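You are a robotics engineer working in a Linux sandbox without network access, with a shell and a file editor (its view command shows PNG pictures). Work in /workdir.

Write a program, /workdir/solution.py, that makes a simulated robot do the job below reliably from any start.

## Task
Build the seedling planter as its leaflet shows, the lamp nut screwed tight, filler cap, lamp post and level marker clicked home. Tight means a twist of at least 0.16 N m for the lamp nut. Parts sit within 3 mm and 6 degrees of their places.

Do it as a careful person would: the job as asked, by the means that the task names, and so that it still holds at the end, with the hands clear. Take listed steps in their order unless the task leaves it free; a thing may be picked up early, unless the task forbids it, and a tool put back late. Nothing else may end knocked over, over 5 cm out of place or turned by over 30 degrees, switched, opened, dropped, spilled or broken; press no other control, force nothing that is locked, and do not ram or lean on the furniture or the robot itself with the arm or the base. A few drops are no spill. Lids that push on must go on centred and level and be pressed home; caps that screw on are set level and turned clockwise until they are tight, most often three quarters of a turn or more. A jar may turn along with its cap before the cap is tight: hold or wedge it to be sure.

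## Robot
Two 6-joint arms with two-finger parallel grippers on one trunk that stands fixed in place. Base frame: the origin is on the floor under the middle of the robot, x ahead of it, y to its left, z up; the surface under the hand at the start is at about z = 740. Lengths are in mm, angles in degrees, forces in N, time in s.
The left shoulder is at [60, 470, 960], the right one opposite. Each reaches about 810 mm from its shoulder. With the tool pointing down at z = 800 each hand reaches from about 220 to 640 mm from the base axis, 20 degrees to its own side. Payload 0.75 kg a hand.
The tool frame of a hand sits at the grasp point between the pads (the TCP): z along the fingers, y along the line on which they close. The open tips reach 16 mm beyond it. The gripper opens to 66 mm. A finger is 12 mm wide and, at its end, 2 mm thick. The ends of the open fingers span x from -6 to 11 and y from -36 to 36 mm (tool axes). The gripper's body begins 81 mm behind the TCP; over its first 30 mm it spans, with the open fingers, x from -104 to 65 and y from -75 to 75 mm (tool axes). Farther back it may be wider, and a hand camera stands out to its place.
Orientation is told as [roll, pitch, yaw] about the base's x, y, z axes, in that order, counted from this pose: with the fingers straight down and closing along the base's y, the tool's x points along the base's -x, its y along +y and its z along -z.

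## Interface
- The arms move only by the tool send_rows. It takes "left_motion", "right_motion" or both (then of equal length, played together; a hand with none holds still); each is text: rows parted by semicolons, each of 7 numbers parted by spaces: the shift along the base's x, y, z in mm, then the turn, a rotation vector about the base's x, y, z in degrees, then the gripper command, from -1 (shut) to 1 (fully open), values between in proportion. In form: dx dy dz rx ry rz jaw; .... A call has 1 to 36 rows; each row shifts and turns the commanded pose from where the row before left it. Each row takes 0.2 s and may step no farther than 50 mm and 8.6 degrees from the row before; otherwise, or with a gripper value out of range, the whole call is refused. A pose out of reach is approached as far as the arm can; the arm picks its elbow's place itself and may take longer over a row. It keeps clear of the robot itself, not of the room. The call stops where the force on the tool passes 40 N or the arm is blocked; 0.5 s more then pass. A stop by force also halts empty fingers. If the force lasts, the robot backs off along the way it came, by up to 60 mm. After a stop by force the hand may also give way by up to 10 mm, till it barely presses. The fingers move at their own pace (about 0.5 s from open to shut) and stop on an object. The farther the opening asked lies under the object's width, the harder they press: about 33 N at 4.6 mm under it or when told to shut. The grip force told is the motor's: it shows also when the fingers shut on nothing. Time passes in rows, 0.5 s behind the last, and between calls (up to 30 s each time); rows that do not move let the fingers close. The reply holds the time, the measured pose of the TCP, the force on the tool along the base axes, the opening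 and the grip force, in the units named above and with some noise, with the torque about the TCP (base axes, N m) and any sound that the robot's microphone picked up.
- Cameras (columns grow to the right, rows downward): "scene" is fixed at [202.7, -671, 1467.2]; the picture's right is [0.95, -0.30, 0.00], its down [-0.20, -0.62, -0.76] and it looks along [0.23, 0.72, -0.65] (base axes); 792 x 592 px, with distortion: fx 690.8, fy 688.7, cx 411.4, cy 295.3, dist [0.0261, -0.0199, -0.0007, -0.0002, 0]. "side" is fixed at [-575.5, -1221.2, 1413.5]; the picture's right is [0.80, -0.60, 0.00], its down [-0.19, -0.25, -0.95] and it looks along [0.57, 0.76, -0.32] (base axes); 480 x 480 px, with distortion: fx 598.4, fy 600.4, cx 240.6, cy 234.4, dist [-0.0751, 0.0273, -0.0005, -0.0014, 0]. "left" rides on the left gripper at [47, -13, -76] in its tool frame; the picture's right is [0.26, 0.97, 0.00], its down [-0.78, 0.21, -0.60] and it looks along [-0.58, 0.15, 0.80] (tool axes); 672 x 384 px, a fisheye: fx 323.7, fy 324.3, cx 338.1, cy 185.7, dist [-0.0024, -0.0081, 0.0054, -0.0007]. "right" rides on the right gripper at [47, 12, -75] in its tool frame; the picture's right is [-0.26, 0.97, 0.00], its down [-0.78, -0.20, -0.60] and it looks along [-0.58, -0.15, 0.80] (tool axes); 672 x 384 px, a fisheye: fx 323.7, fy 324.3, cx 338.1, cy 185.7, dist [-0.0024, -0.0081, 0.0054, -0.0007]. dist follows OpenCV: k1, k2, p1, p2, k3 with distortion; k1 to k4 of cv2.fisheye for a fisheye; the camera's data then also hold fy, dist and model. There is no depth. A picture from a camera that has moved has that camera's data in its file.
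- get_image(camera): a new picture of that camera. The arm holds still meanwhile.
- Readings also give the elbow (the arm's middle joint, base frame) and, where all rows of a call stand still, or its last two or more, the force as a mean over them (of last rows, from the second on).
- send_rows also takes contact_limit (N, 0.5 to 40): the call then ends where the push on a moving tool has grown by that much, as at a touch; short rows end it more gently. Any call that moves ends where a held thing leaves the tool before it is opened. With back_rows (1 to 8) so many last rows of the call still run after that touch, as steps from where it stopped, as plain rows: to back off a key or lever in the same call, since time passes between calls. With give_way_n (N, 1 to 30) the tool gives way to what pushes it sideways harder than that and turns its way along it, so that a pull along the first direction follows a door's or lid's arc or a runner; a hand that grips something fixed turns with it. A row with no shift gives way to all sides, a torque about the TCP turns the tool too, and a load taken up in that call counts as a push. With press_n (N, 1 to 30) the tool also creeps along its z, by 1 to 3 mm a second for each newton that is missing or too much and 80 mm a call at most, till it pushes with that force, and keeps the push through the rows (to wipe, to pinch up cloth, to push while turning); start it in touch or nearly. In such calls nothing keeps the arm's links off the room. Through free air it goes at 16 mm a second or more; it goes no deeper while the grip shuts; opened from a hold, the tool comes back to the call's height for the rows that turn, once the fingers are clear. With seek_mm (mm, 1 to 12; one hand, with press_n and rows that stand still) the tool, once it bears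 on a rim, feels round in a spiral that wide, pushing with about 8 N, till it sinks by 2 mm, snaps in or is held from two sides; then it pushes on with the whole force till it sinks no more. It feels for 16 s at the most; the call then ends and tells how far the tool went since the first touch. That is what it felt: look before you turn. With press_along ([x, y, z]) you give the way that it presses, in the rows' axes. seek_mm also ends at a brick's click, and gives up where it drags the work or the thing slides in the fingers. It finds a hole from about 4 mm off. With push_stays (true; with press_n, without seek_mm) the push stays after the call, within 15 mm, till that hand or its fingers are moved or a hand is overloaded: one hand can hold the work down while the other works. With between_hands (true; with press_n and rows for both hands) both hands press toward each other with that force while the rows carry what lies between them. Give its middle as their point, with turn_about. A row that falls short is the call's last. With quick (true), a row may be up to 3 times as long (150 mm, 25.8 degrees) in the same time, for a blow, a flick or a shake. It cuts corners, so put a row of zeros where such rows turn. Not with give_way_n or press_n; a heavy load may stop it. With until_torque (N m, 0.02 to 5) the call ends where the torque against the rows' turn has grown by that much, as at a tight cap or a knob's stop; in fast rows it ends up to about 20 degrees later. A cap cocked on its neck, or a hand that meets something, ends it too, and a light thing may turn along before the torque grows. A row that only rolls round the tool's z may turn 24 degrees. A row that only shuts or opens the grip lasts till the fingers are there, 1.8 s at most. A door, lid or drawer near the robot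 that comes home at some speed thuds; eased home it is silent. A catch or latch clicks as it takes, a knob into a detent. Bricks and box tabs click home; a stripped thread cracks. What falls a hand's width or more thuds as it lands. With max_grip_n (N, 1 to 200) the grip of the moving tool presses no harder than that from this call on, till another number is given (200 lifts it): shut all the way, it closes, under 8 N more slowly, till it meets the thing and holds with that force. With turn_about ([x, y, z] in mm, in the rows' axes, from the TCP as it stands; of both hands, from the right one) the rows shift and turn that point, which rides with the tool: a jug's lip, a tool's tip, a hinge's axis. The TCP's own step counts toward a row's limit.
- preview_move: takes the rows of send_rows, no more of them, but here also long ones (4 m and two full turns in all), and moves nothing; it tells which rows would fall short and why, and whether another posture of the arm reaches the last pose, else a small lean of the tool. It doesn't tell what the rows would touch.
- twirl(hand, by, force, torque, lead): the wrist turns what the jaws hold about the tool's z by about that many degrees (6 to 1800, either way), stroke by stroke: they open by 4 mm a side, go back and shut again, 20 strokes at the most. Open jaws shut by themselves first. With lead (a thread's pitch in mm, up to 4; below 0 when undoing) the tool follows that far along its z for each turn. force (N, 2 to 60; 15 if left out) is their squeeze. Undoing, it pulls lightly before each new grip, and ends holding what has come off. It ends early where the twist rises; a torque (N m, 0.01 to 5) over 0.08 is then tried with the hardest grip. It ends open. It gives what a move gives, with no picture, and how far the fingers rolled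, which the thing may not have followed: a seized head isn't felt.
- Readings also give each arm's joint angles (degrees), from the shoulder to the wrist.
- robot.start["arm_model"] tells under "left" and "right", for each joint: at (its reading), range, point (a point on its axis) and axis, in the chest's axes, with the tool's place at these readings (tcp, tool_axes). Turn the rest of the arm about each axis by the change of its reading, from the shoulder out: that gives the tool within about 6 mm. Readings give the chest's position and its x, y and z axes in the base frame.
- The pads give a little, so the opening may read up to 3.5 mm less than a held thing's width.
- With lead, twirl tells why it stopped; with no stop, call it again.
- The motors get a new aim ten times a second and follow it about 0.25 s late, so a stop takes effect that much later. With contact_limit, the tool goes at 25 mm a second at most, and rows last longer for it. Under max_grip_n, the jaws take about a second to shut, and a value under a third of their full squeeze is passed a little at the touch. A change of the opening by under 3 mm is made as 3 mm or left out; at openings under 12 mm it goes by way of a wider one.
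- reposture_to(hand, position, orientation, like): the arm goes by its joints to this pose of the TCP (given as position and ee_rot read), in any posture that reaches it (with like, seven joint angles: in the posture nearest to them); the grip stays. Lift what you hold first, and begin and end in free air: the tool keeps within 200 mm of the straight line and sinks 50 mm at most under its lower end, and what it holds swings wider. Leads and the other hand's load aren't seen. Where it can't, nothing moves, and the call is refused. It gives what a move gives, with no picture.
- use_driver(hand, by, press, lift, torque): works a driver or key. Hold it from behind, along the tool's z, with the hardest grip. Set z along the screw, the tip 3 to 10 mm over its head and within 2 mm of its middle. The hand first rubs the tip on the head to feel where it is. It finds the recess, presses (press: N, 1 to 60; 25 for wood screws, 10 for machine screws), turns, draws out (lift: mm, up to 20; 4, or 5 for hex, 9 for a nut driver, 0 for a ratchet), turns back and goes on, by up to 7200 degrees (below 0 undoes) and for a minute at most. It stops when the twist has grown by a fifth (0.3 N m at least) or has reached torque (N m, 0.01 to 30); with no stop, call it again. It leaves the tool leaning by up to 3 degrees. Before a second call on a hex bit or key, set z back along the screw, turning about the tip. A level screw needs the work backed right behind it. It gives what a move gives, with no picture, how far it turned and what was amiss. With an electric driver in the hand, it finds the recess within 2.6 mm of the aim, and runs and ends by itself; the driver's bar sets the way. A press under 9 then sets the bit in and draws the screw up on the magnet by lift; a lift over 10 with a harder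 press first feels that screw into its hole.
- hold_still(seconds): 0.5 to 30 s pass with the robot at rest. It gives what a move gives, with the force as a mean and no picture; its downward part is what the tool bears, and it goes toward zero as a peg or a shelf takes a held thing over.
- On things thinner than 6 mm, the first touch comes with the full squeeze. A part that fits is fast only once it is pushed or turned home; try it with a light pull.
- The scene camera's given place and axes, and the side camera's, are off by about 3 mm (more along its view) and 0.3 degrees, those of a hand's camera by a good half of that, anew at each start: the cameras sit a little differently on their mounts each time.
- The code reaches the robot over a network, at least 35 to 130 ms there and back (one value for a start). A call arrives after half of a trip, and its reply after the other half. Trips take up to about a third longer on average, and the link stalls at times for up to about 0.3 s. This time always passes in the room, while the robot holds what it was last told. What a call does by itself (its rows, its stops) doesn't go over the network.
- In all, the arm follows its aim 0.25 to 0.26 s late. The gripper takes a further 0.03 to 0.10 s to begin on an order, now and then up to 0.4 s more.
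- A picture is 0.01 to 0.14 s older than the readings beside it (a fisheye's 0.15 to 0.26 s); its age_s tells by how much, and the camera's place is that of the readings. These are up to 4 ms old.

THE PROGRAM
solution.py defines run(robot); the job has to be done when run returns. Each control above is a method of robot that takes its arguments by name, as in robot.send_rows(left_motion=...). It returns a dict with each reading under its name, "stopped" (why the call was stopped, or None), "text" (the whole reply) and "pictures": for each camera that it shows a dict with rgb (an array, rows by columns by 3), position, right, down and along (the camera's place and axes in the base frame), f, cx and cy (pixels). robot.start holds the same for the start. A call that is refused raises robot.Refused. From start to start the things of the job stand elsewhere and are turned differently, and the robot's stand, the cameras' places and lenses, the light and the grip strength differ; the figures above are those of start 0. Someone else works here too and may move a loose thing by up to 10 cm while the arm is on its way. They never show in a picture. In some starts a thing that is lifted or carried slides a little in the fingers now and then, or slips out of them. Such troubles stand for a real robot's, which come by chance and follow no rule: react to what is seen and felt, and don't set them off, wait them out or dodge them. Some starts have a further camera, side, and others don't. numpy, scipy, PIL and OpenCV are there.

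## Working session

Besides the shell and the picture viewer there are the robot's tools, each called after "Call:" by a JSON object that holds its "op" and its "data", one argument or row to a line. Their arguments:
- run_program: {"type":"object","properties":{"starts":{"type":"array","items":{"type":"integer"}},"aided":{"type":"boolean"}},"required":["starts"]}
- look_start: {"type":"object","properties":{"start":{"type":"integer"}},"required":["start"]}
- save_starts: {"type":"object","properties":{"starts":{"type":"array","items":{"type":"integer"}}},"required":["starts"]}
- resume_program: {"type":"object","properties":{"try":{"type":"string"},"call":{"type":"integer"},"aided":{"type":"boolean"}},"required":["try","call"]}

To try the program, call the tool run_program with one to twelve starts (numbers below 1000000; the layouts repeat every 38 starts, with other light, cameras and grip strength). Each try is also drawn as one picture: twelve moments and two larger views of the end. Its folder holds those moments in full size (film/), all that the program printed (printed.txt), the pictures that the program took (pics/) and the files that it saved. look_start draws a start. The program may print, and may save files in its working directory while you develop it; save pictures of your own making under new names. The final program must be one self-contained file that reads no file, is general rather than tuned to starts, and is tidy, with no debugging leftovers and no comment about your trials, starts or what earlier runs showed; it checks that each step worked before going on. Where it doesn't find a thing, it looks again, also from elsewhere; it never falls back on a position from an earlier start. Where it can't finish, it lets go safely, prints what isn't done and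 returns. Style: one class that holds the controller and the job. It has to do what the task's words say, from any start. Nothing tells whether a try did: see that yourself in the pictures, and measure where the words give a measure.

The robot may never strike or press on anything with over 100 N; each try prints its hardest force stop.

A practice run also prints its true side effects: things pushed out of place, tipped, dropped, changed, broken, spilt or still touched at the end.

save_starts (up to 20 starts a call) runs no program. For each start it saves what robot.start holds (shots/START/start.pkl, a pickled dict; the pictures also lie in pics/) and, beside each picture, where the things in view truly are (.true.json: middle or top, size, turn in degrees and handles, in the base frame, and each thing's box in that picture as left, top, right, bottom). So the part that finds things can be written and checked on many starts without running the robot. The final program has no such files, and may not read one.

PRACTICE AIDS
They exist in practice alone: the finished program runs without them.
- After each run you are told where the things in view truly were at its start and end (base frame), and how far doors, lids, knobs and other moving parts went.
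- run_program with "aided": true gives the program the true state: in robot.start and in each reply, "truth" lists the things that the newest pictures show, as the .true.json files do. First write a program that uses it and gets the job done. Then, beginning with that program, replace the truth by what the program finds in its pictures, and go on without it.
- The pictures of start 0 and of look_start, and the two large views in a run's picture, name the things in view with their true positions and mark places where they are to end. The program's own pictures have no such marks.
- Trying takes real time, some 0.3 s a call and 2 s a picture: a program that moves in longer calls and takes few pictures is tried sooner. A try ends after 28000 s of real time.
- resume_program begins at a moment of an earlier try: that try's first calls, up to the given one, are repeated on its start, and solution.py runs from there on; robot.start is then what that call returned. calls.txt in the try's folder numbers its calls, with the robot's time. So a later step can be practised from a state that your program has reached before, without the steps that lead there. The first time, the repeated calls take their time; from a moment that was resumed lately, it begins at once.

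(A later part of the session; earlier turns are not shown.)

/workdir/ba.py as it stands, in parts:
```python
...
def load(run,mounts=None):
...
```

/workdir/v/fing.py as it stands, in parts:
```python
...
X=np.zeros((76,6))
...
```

View /workdir/v/a.jpg

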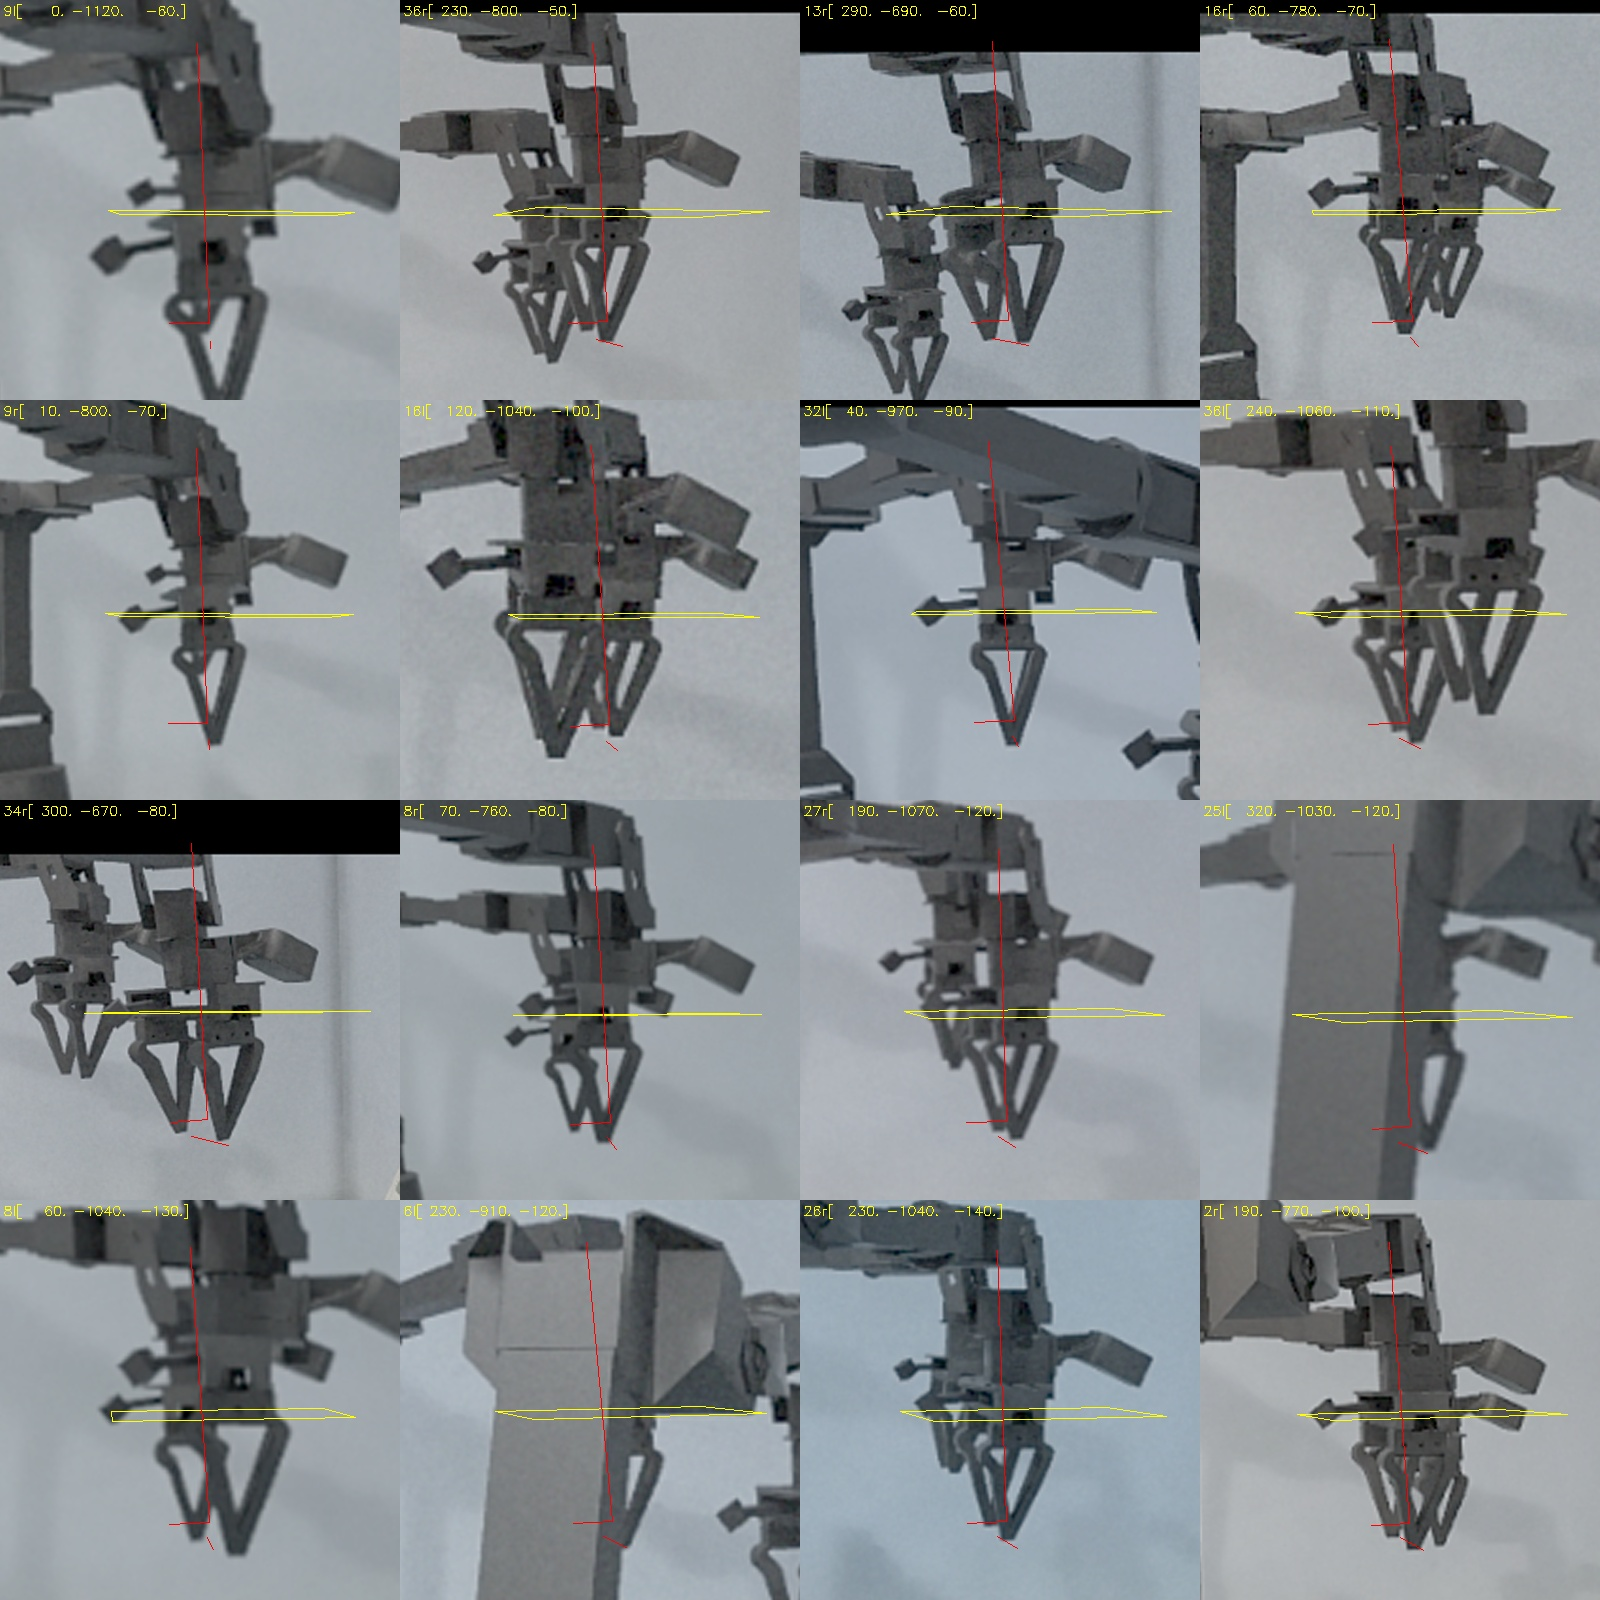

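```bash
cd /workdir && cat v/fing.py; python -c "
import numpy as np;X=np.load('v/mounts.npy');print(X.mean(0),X.std(0))"; cat runs/006_start1/pics/003_left.json; python - <<'E'
import pickle
log=pickle.load(open('/workdir/runs/006_start1/log.pkl','rb'))
p=[l for l in log if l['tag']=='pic'][0]['pic'];print({k:v for k,v in p.items() if k!='rgb'})
print(log[0]['r']['truth'][:2] if isinstance(log[0]['r']['truth'],list) else log[0]['r']['truth'])
E
```

```text
import sys;sys.path.insert(0,'/workdir')
from vis import *
from kin import *
import pickle
from scipy.optimize import least_squares
from scipy.sparse import lil_matrix
np.set_printoptions(precision=2,suppress=True,linewidth=200)
CL=np.array([[0.256,-0.7758,-0.5767,47.23],[0.9667,0.2054,0.1527,-12.4],[0,-0.5966,0.8025,-75.65],[0,0,0,1]])
u,_,v=np.linalg.svd(CL[:3,:3]);CL[:3,:3]=u@v
CR=np.diag([1,-1,1,1.])@CL@np.diag([-1,1,1,1.]);MO={'left':CL,'right':CR}
data=[]
for i in range(38):
    d=pickle.load(open(f'shots/{i}/start.pkl','rb'))
    for k,h in enumerate(MO): data.append((2*i+k,h,d[h+'_finger_gap'],Pic(d['pictures'][h])))
for run,st in [a.split(':') for a in sys.argv[1:]]:
  log=pickle.load(open(run+'/log.pkl','rb'))
  for l in log:
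    if l['tag']=='pic' and l['h'] in MO and l['r'][l['h']+'_finger_gap']<60: data.append((2*int(st)+(l['h']=='right'),l['h'],l['r'][l['h']+'_finger_gap'],Pic(l['pic'])))
# lines: endpoints (x,yout,z); outward 2d hint point inside the finger
L=np.array([[[-1,.3,15],[-18,5,-45]],[[10,2,15],[20,20,-35]],[[10,.5,16],[-1,.5,16]]],float)
SG=np.array([[[10,10,.01],[10,10,.01]],[[10,10,.01],[10,10,.01]],[[.01,2,2],[.01,2,2]]])
ts=[np.linspace(.04,.9,30),np.linspace(.05,.75,24),np.linspace(.2,.8,8)]
def pts(L,gap):
    P=np.vstack([l[0]+t[:,None]*(l[1]-l[0]) for l,t in zip(L,ts)]);T=np.vstack([np.tile((l[1]-l[0])/np.linalg.norm(l[1]-l[0]),(len(t),1)) for l,t in zip(L,ts)])
    P=P+[0,gap/2,0];return np.vstack([P,P*[1,-1,1]]),np.vstack([T,T*[1,-1,1]])
X=np.zeros((76,6))
for it,S in enumerate([14,10,6,3,2,2]):
    obs=[]
    for k,h,gap,p in data:
        Ti=inv(MO[h]@step(X[k]));P,T=pts(L,gap);uv=p.proj(app(Ti,P));t=p.proj(app(Ti,P+.1*T))-uv;t/=np.linalg.norm(t,axis=1)[:,None];n=np.c_[-t[:,1],t[:,0]]
        c=np.array([4.,2,0])+[0,gap/2,0];cin=p.proj(app(Ti,np.repeat([c,c*[1,-1,1]],len(P)//2,0)));n*=np.sign(((uv-cin)*n).sum(1))[:,None]
        s=np.arange(-S-1,S+1.01,.25);g=(uv[:,None]+s[None,:,None]*n[:,None]).astype(np.float32)
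        pr=cv2.remap(p.im.mean(2),g[...,0],g[...,1],cv2.INTER_CUBIC);gr=pr[:,8:]-pr[:,:-8];s=s[4:-4]
        j=gr.argmax(1).clip(1,len(s)-2);a=np.arange(len(j));y0,y1,y2=gr[a,j-1],gr[a,j],gr[a,j+1]
        o=s[j]+.25*np.clip(.5*(y0-y2)/(y0-2*y1+y2-1e-9),-1,1);ok=(y1>14)&(uv[:,1]<378)
        if gap<20: ok&=np.tile(np.r_[np.zeros(30),np.ones(24),np.zeros(8)],2)>0
        obs.append((uv+o[:,None]*n,n,ok*(1 if gap>60 else 2)))
    def res(z):
        l=z[:18].reshape(3,2,3);x=z[18:].reshape(76,6);r=[]
        for (k,h,gap,p),(uv,n,ok) in zip(data,obs):
            r.append(((p.proj(app(inv(MO[h]@step(x[k])),pts(l,gap)[0]))-uv)*n).sum(1)*ok/.5)
        return np.concatenate(r+[(x/[1.5,1.5,2,.004,.004,.004]).ravel(),((l-L)/SG).ravel()])
    z=np.r_[L.ravel(),X.ravel()];N=len(obs[0][0]);sp=lil_matrix((len(data)*N+456+18,len(z)))
    sp[:,:18]=1
    for i,dd in enumerate(data): sp[i*N:(i+1)*N,18+6*dd[0]:24+6*dd[0]]=1
    for i in range(456): sp[len(data)*N+i,18+i]=1
    from scipy.optimize._numdiff import approx_derivative
    for _ in range(4):
        r=res(z);Jm=approx_derivative(res,z,method='2-point',sparsity=sp).tocsr();w=np.ones(len(r));w[:len(data)*N]=1/(1+(r[:len(data)*N]/(S/2+.5))**2)**2
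        Jw=Jm.multiply(w[:,None]).tocsr();z=z-np.linalg.solve((Jm.T@Jw).toarray(),Jw.T@r)
    L=z[:18].reshape(3,2,3);X=z[18:].reshape(76,6)
    rr=res(z)[:len(data)*N]*.5;print(S,np.median(abs(rr[rr!=0])),L.ravel())
print(X.mean(0),X.std(0)[:3],np.degrees(X.std(0)[3:]),X[2],X[3])
np.save('v/mounts.npy',X)
rr=rr.reshape(len(data),N);print(np.array([np.median(c[c!=0]) if c.any() else 0 for c in rr[:76:2].T]))

ims=[]
for k,h,gap,p in [data[0],data[5],data[-3],data[-1]]:
    im=cv2.resize((255*(p.rgb[:,:,::-1]/255.)**.6).astype(np.uint8)[40:,80:560],None,fx=1.5,fy=1.5)
    for u in (p.proj(app(inv(MO[h]@step(X[k])),pts(L,gap)[0]))-[80,40]+.5)*1.5: cv2.circle(im,tuple(int(a) for a in u),1,(0,0,255),-1)
    ims.append(im)
cv2.imwrite('v/a.jpg',np.vstack([np.hstack(ims[:2]),np.hstack(ims[2:])]))
[ 0.0719949  -0.01123994 -0.01567603 -0.00012926  0.00111746  0.00047509] [1.08287277e+00 1.08552798e+00 1.91028337e+00 1.75597637e-03
 1.77522415e-03 1.64441278e-03]
{"position": [469.9, 146.3, 958.4], "right": [0.4309, 0.9007, -0.0552], "down": [0.6441, -0.2641, 0.7179], "along": [0.632, -0.3448, -0.694], "f": 323.7, "cx": 338.1, "cy": 185.7, "fy": 324.3, "dist": [-0.0024, -0.0081, 0.0054, -0.0007], "model": "fisheye", "age_s": 0.198}{'position': array([469.9, 146.3, 958.4]), 'right': array([ 0.4309,  0.9007, -0.0552]), 'down': array([ 0.6441, -0.2641,  0.7179]), 'along': array([ 0.632 , -0.3448, -0.694 ]), 'f': 323.7, 'cx': 338.1, 'cy': 185.7, 'fy': 324.3, 'dist': array([-0.0024, -0.0081,  0.0054, -0.0007]), 'model': 'fisheye', 'age_s': 0.198}
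[{'name': 'planter trough', 'centre': [574.0, 36.0, 771.0], 'size': [290.0, 156.0, 62.0], 'yaw': -99.0, 'tilt': 0, 'foot_top_z': [740.0, 802.0]}, {'name': 'water pump', 'centre': [397.0, 163.0, 765.0], 'size': [34.0, 26.0, 50.0], 'yaw': -114.0, 'tilt': 0, 'foot_top_z': [740.0, 790.0]}]
```

```bash
cd /workdir && ls && cat geo.py
```

```text
__pycache__
ba.py
dev.py
geo.py
geo_old.py
kin.py
models.py
pics
runs
shots
solution.py
start0
v
vis.py
import cv2
import numpy as np
from types import SimpleNamespace as Bag
from scipy.spatial.transform import Rotation

TABLE = 740.0
QUADRANTS = np.array([(-1, -1), (-1, 1), (1, -1), (1, 1)])

def turn(v):
    """Rotation matrix of a rotation vector (radians)."""
    x, y, z = v
    angle = (x * x + y * y + z * z) ** 0.5
    if angle < 1e-12:
        return np.eye(3)
    k = np.array([[0, -z, y], [z, 0, -x], [-y, x, 0]]) / angle
    return np.eye(3) + np.sin(angle) * k + (1 - np.cos(angle)) * k @ k

def rotvec(R):
    return Rotation.from_matrix(R).as_rotvec()

def frame(p=(0, 0, 0), R=None):
    T = np.eye(4)
    T[:3, 3] = p
    if R is not None:
        T[:3, :3] = R
    return T

def upright(x, y, z=TABLE, yaw=0.0):
    return frame((x, y, z), turn((0, 0, np.radians(yaw))))

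def nudge(v):
    return frame(v[:3], turn(v[3:]))

def inverse(T):
    return frame(-T[:3, :3].T @ T[:3, 3], T[:3, :3].T)

def apply(T, P):
    return np.asarray(P, float) @ T[:3, :3].T + T[:3, 3]

def unit(v):
    return v / (np.linalg.norm(v, axis=-1, keepdims=True) + 1e-12)

def yaw_of(T):
    return np.degrees(np.arctan2(T[1, 0], T[0, 0]))

def wrap(angle, period=360.0):
    return (angle + period / 2) % period - period / 2

def lathe(colour, profile, at=(0, 0), core=(0, 0)):
    """A body, or with colour None a hollow: a rising profile of (radius, height, bevel) swept round a rectangle."""
    profile = np.array([(*row, 0)[:3] for row in profile], float)
    at, core = np.array(at, float), np.array(core, float)
    half = core + profile[:, 0].max()
    return Bag(colour=colour, profile=profile, at=at, core=core,
               lo=np.r_[at - half, profile[0, 1]], hi=np.r_[at + half, profile[-1, 1]])

def rod(colour, radius, z, at=(0, 0), bevel=0.0):
    return lathe(colour, [(radius, z[0]), (radius, z[1], bevel)], at)

def block(colour, half, z, at=(0, 0), bevel=0.0):
    corner = max(bevel, 0.2)
    return lathe(colour, [(corner, z[0], bevel), (corner, z[1], bevel)], at, np.subtract(half, corner))

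def filled(parts, P):
    """For each point the number (from 1) of the part that it lies in, else 0."""
    out = np.zeros(P.shape[:-1], int)
    x, y, z = P[..., 0], P[..., 1], P[..., 2]
    for i, part in enumerate(parts):
        lo, hi = part.lo, part.hi
        hit = (z > lo[2]) & (z < hi[2]) & (x > lo[0]) & (x < hi[0]) & (y > lo[1]) & (y < hi[1])
        off = np.maximum(abs(np.c_[x[hit], y[hit]] - part.at) - part.core, 0)
        hit[hit] = np.hypot(*off.T) < np.interp(z[hit], part.profile[:, 1], part.profile[:, 0])
        out[hit] = i + 1 if part.colour else 0
    return out

def ring(part, radius):
    """Points round a part at that radius from its core, and their outward directions."""
    t = np.linspace(0, 2 * np.pi, int(np.clip(radius * 2.5, 16, 44)) * (radius > 2.5), endpoint=False) + 0.05
    out = [np.c_[np.cos(t), np.sin(t)]]
    points = [np.sign(out[0]) * part.core]
    for a, b in ((0, 1), (1, 0)):
        n = int(min(part.core[b] / 1.2, 12 + part.core[b] / 5))
        for side in (-1, 1):
            out.append(np.tile(np.eye(2)[a] * side, (n, 1)))
            points.append(out[-1] * part.core + np.outer((np.arange(n) * 2 + 1 - n) / max(n, 1), np.eye(2)[b] * part.core))
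    out = np.vstack(out)
    return part.at + np.vstack(points) + radius * out, out

def shape(*parts, above=-1.0):
    """A thing's model: its parts, those of their edges that lie on its surface, and their flanks."""
    edges, flanks = [], []
    for i, part in enumerate(parts):
        rz = part.profile[:, :2]
        steps = np.diff(np.vstack([[-1, rz[0, 1]], rz, [-1, rz[-1, 1]]]), axis=0)
        faces = unit(np.c_[steps[:, 1], -steps[:, 0]])
        for k, (radius, z, bevel) in enumerate(part.profile):
            P, out = ring(part, radius)
            one = np.ones((len(P), 1))
            if faces[k] @ faces[k + 1] < 0.75:
                edges.append(np.c_[P, z * one, out * faces[k, 0], one * faces[k, 1],
                                   out * faces[k + 1, 0], one * faces[k + 1, 1], bevel * one])
            if k and part.colour and steps[k, 1] > 1:
                free = rz[k - 1, 1] + part.profile[k - 1, 2], z - bevel
                n = int(min((free[1] - free[0]) / 2.2, 30)) + 1
                for height in np.linspace(*free, 2 * n + 1)[1::2]:
                    for corner in np.unique(QUADRANTS * np.sign(part.core), axis=0):
                        flanks.append([*(part.at + corner * part.core), np.interp(height, rz[:, 1], rz[:, 0]), height,
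                                       *faces[k], *corner, i])
    E = np.vstack(edges)
    inside = filled(parts, E[:, None, :3] + 0.3 * (QUADRANTS[:, :1] * E[:, None, 3:6] + QUADRANTS[:, 1:] * E[:, None, 6:9]))
    colours = np.array([0] + [NAMES.index(p.colour or 'table') for p in parts])
    count = (inside > 0).sum(1)
    seam = (count == 3) & np.array([len(set(c)) > 2 for c in colours[inside]])
    keep = ((count == 1) | seam) & (E[:, 2] > above)
    E, inside, seam = E[keep], inside[keep], seam[keep]
    signs = np.where(seam[:, None], QUADRANTS[inside.argmin(1)], -QUADRANTS[inside.argmax(1)])
    solid = [p for p in parts if p.colour]
    return Bag(parts=parts, colours=colours, lo=np.min([p.lo for p in solid], 0), hi=np.max([p.hi for p in solid], 0),
               P=E[:, :3], n1=E[:, 3:6] * signs[:, :1], n2=E[:, 6:9] * signs[:, 1:], bevel=E[:, 9] * ~seam, seam=seam,
               part=inside.max(1), flanks=np.tile(flanks, (2, 1)))

def contour(model, eye):
    """The model's edges as seen from eye (in its own frame), hidden ones included."""
    view = unit(eye - model.P)
    a, b = (model.n1 * view).sum(1), (model.n2 * view).sum(1)
    outline = (a * b < 0) & ~model.seam
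    across = unit(np.cross(np.cross(model.n1, model.n2), view))
    middle = unit(model.n1 + model.n2)
    across *= np.where((across * middle).sum(1) < 0, -1, 1)[:, None]
    bulge = np.where(outline[:, None], across, middle)
    P = model.P + model.bevel[:, None] * (bulge - model.n1 - model.n2)
    x, y, r, z, nr, nz, cx, cy, part = model.flanks.T
    cos = (r + nz / nr * (z - eye[2])) / (np.hypot(eye[0] - x, eye[1] - y) + 1e-6)
    t = np.arctan2(eye[1] - y, eye[0] - x) + np.arccos(np.clip(cos, -1, 1)) * np.repeat([-1, 1], len(x) // 2)
    c, s = np.cos(t), np.sin(t)
    normal = np.c_[nr * c, nr * s, nz]
    return Bag(P=np.vstack([P, np.c_[x + r * c, y + r * s, z]]), across=np.vstack([across, normal]),
               lift=np.vstack([0.6 * bulge + 0.5 * model.bevel[:, None] * middle, 0.6 * normal]),
               outline=np.r_[outline, np.ones(len(x), bool)], part=np.r_[model.part, part.astype(int) + 1],
               seen=np.r_[outline | (np.minimum(a, b) > 0.06) & (model.bevel < 1.6), (abs(cos) < 0.97) & (c * cx >= 0) & (s * cy >= 0)])

def pierced(model, A, B):
    """For the lines from the points A to B: the first part of the model that each meets (from 1), else 0."""
    d = B - A + 1e-9
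    t0, t1 = (model.lo - A) / d, (model.hi - A) / d
    near = np.clip(np.minimum(t0, t1).max(1), 0, 1)
    far = np.clip(np.maximum(t0, t1).min(1), 0, 1)
    hit = np.flatnonzero(far > near)
    out = np.zeros(len(A), int)
    if len(hit):
        n = int(np.clip((model.hi - model.lo).max() / 2, 20, 56))
        t = near[hit, None] + (far - near)[hit, None] * ((np.arange(n) + 0.5) / n) ** 1.3
        inside = filled(model.parts, A[hit, None] + t[..., None] * d[hit, None])
        out[hit] = inside[np.arange(len(hit)), (inside > 0).argmax(1)]
    return out

def project(pic, P):
    """Pixels of points given in the camera's frame."""
    k = pic.dist
    if pic.fisheye:
        r = np.hypot(P[..., 0], P[..., 1]) + 1e-9
        t = np.minimum(np.arctan2(r, P[..., 2]), 1.6)
        t2 = t * t
        return P[..., :2] * (t * (1 + t2 * (k[0] + t2 * (k[1] + t2 * (k[2] + t2 * k[3])))) / r)[..., None] * pic.focal + pic.centre
    x, y = P[..., 0] / P[..., 2], P[..., 1] / P[..., 2]
    r2 = np.minimum(x * x + y * y, 1.5)
    g = 1 + r2 * (k[0] + r2 * (k[1] + r2 * k[4]))
    return np.stack([x * g + 2 * k[2] * x * y + k[3] * (r2 + 2 * x * x),
                     y * g + k[2] * (r2 + 2 * y * y) + 2 * k[3] * x * y], -1) * pic.focal + pic.centre

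def rays(pic, uv):
    """Unit rays of pixels, in the camera's frame."""
    uv = np.asarray(uv, float).reshape(-1, 2)
    m = (uv - pic.centre) / pic.focal
    for _ in range(5):
        t = np.linalg.norm(m, axis=1, keepdims=True) + 1e-9
        P = np.c_[m * np.sin(t) / t, np.cos(t)] if pic.fisheye else np.c_[m, np.ones(len(m))]
        m = m + (uv - project(pic, P)) / pic.focal
    return unit(P)

def picture(data):
    """A camera's reply as a Bag: lens, told pose and the colours on a log scale."""
    u, _, v = np.linalg.svd(np.array([data['right'], data['down'], data['along']], float).T)
    rgb = np.asarray(data['rgb'])
    return Bag(rgb=rgb, focal=np.array([data['f'], data.get('fy', data['f'])]), centre=np.array([data['cx'], data['cy']]),
               dist=np.array(data.get('dist', np.zeros(5))), fisheye=data.get('model') == 'fisheye', told=frame(data['position'], u @ v),
               free=np.ones(rgb.shape[:2], bool))

MOUNT = frame((47.23, -12.4, -75.65), Rotation.from_matrix(
    [[0.256, -0.7758, -0.5767], [0.9667, 0.2054, 0.1527], [0, -0.5966, 0.8025]]).as_matrix())
MOUNTS = {'left': MOUNT, 'right': np.diag([1, -1, 1, 1.0]) @ MOUNT @ np.diag([-1, 1, 1, 1.0])}
FINGER = [np.array([(-1.2, 0, 16), (9, 0, 16.3), (-1.2, 2.4, 16), (8.5, 2.4, 16), (-28, 7.5, -60), (22, 6, -47), (21.5, 26, -45),
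                    (-28, 26, -60), (22, 6, -66), (22, 26, -66)], float),
          np.array([(x, y, z) for y in (4.5, 25.5) for x, z in ((22, -43), (29, -46), (32, -51), (31, -57), (24, -61), (22, -72), (0, -66))], float)]

def hull_mask(pic, P, mask):
    """Paints the outline of the convex body with the corners P (camera's frame) into mask."""
    t = np.linspace(0, 1, 7)[:, None, None]
    for a in range(len(P)):
        lines = project(pic, P[a] + t * (P - P[a]))
        for b in range(a + 1, len(P)):
            for c in range(b + 1, len(P)):
                side = project(pic, P[b] + t[1:-1, 0] * (P[c] - P[b]))
                cv2.fillPoly(mask, [np.vstack([lines[:, b], side, lines[::-1, c]]).round().astype(np.int32)], 1)

def mask_fingers(pic, mount, gap):
    mask = np.zeros(pic.rgb.shape[:2], np.uint8)
    for side in (1, -1):
        for corners in FINGER:
            hull_mask(pic, apply(inverse(mount), (corners + [0, gap / 2, 0]) * [1, side, 1]), mask)
    v, u = np.indices(mask.shape)
    mask[np.hypot(u - pic.centre[0], v - pic.centre[1]) > 345] = 1
    pic.free = cv2.dilate(mask, np.ones((7, 7), np.uint8)) == 0

# Per colour: log brightness, log red/blue and log greenness, each against the table top; then their spreads.
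NAMES = ['table', 'white', 'black', 'brown', 'blue', 'red', 'green', 'clear', 'wood', 'steel']
TINTS = np.array([(-0.1, 0, 0), (0.25, 0.24, -0.015), (-1.15, 0.08, -0.01), (-0.8, 0.6, -0.01), (-0.4, -0.85, 0.07),
                  (-0.4, 1.25, -0.45), (-0.3, -0.03, 0.19), (-0.05, 0.11, 0.012), (-0.2, 0.9, 0.05), (-0.15, 0.08, -0.01)])
SPREADS = np.array([(0.3, 0.032, 0.018), (0.3, 0.05, 0.022), (0.35, 0.09, 0.05), (0.35, 0.15, 0.045), (0.35, 0.3, 0.08),
                    (0.4, 0.35, 0.2), (0.4, 0.08, 0.07), (0.25, 0.035, 0.02), (0.35, 0.2, 0.06), (0.3, 0.04, 0.02)])
TO_TINT = np.array([(1 / 3, 1 / 3, 1 / 3), (1, 0, -1), (-0.5, 1, -0.5)], np.float32)

def develop(pic, table):
    """Adds the picture's colours, balanced on the table top's colour: linear ones and logarithmic ones."""
    rgb = (pic.rgb + np.float32(3)) / np.float32(table)
    pic.linear = cv2.GaussianBlur(rgb, (0, 0), 0.7) @ TO_TINT.T
    pic.tint = np.log(cv2.GaussianBlur(rgb, (0, 0), 1.1)) @ TO_TINT.T

def table_colour(pic, mask):
    """The commonest bluish colour within mask, where it is lit."""
    rgb = cv2.GaussianBlur(pic.rgb + np.float32(3), (0, 0), 1.5)[mask]
    light, red, green = (np.log(rgb) @ TO_TINT.T).T
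    near = (red < -0.1) & (red > -0.55) & (abs(green - 0.03) < 0.06)
    if near.sum() < 3000:
        return None
    counts, bins = np.histogram(red[near], 45, (-0.55, -0.1))
    near &= abs(red - bins[np.convolve(counts, np.ones(5), 'same').argmax()] - 0.005) < 0.04
    return np.median(rgb[near & (light > np.median(light[near]))], 0)

def visible_edges(pic, camera, model, pose, others=()):
    """The edges of a model at pose that the camera sees, with the colours on both sides; others: (model, pose) pairs."""
    eye = apply(inverse(pose), camera[:3, 3])
    c = contour(model, eye)
    to_camera = inverse(camera) @ pose
    uv = project(pic, apply(to_camera, c.P))
    h, w = pic.free.shape
    i = np.flatnonzero(c.seen & (uv[:, 0] > 3) & (uv[:, 0] < w - 4) & (uv[:, 1] > 3) & (uv[:, 1] < h - 4))
    i = i[pic.free[uv[i, 1].round().astype(int), uv[i, 0].round().astype(int)]]
    start = c.P + c.lift
    i = i[pierced(model, start[i], eye) == 0]
    end = start + 300 * unit(c.P - eye)
    behind = np.zeros(len(start), int)
    for other, place in others:
        there = inverse(place) @ pose
        i = i[pierced(other, apply(there, start[i]), apply(there, eye)) == 0]
        hit = other.colours[pierced(other, apply(there, start[i]), apply(there, end[i]))]
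        behind[i] = np.where(hit > 0, hit, behind[i])
    hit = model.colours[pierced(model, start[i], end[i])]
    P, across = c.P[i], c.across[i]
    along = project(pic, apply(to_camera, P + 0.1 * np.cross(across, unit(eye - P)))) - uv[i]
    normal = unit(np.c_[-along[:, 1], along[:, 0]])
    normal *= np.sign(((project(pic, apply(to_camera, P + 0.1 * across)) - uv[i]) * normal).sum(1))[:, None]
    inner, outer = model.colours[c.part[i]], np.where(hit > 0, hit, behind[i])
    return Bag(index=i, P=P, uv=uv[i], normal=normal, inner=inner, outer=outer, outline=c.outline[i],
               border=c.outline[i] & (inner != outer))

def sample(image, edges, steps, width):
    """The image along the edges' normals, averaged over a stretch of each edge."""
    side = np.c_[-edges.normal[:, 1], edges.normal[:, 0]][:, None]
    line = edges.uv[:, None] + steps[:, None] * edges.normal[:, None]
    return sum(cv2.remap(image, (line + k * width * side).astype(np.float32), None, cv2.INTER_LINEAR,
                         borderMode=cv2.BORDER_REPLICATE) for k in (-1, 0, 1)) / 3

def find_edges(pic, edges, reach):
    """How far along its normal each edge truly lies (pixels), and how clear it is (0 to 1)."""
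    steps = np.arange(-reach - 1.5, reach + 1.6, 0.5)
    line = sample(pic.linear, edges, steps, 1.2)
    drop = line[:, :-4] - line[:, 4:]
    light = np.exp(TINTS[:, :1])
    colours = np.c_[light, light * TINTS[:, 1:]]
    key = unit((colours[edges.inner] - colours[edges.outer]) * [0.12, 0.6, 1]) * [0.3, 0.8, 1]
    plain = ~edges.border | (edges.inner == NAMES.index('steel'))
    strength = np.where(plain[:, None], 0.25 * abs(drop[..., 0]), (drop * key[:, None]).sum(2))
    a, b, c = strength[:, :-2], strength[:, 1:-1], strength[:, 2:]
    score = ((b >= a) & (b > c)) * np.clip(b, 0, 0.06) * np.exp(-0.5 * (steps[3:-3] / (0.6 * reach)) ** 2)
    rows, best = np.arange(len(score)), score.argmax(1)
    a, b, c = a[rows, best], b[rows, best], c[rows, best]
    offset = steps[3:-3][best] + 0.25 * np.clip((a - c) / (a - 2 * b + c - 1e-9), -1, 1)
    return offset, (score[rows, best] > 0) * np.clip((b - 0.008) / 0.04, 0, 1) * np.where(plain, 0.5, 1)
```

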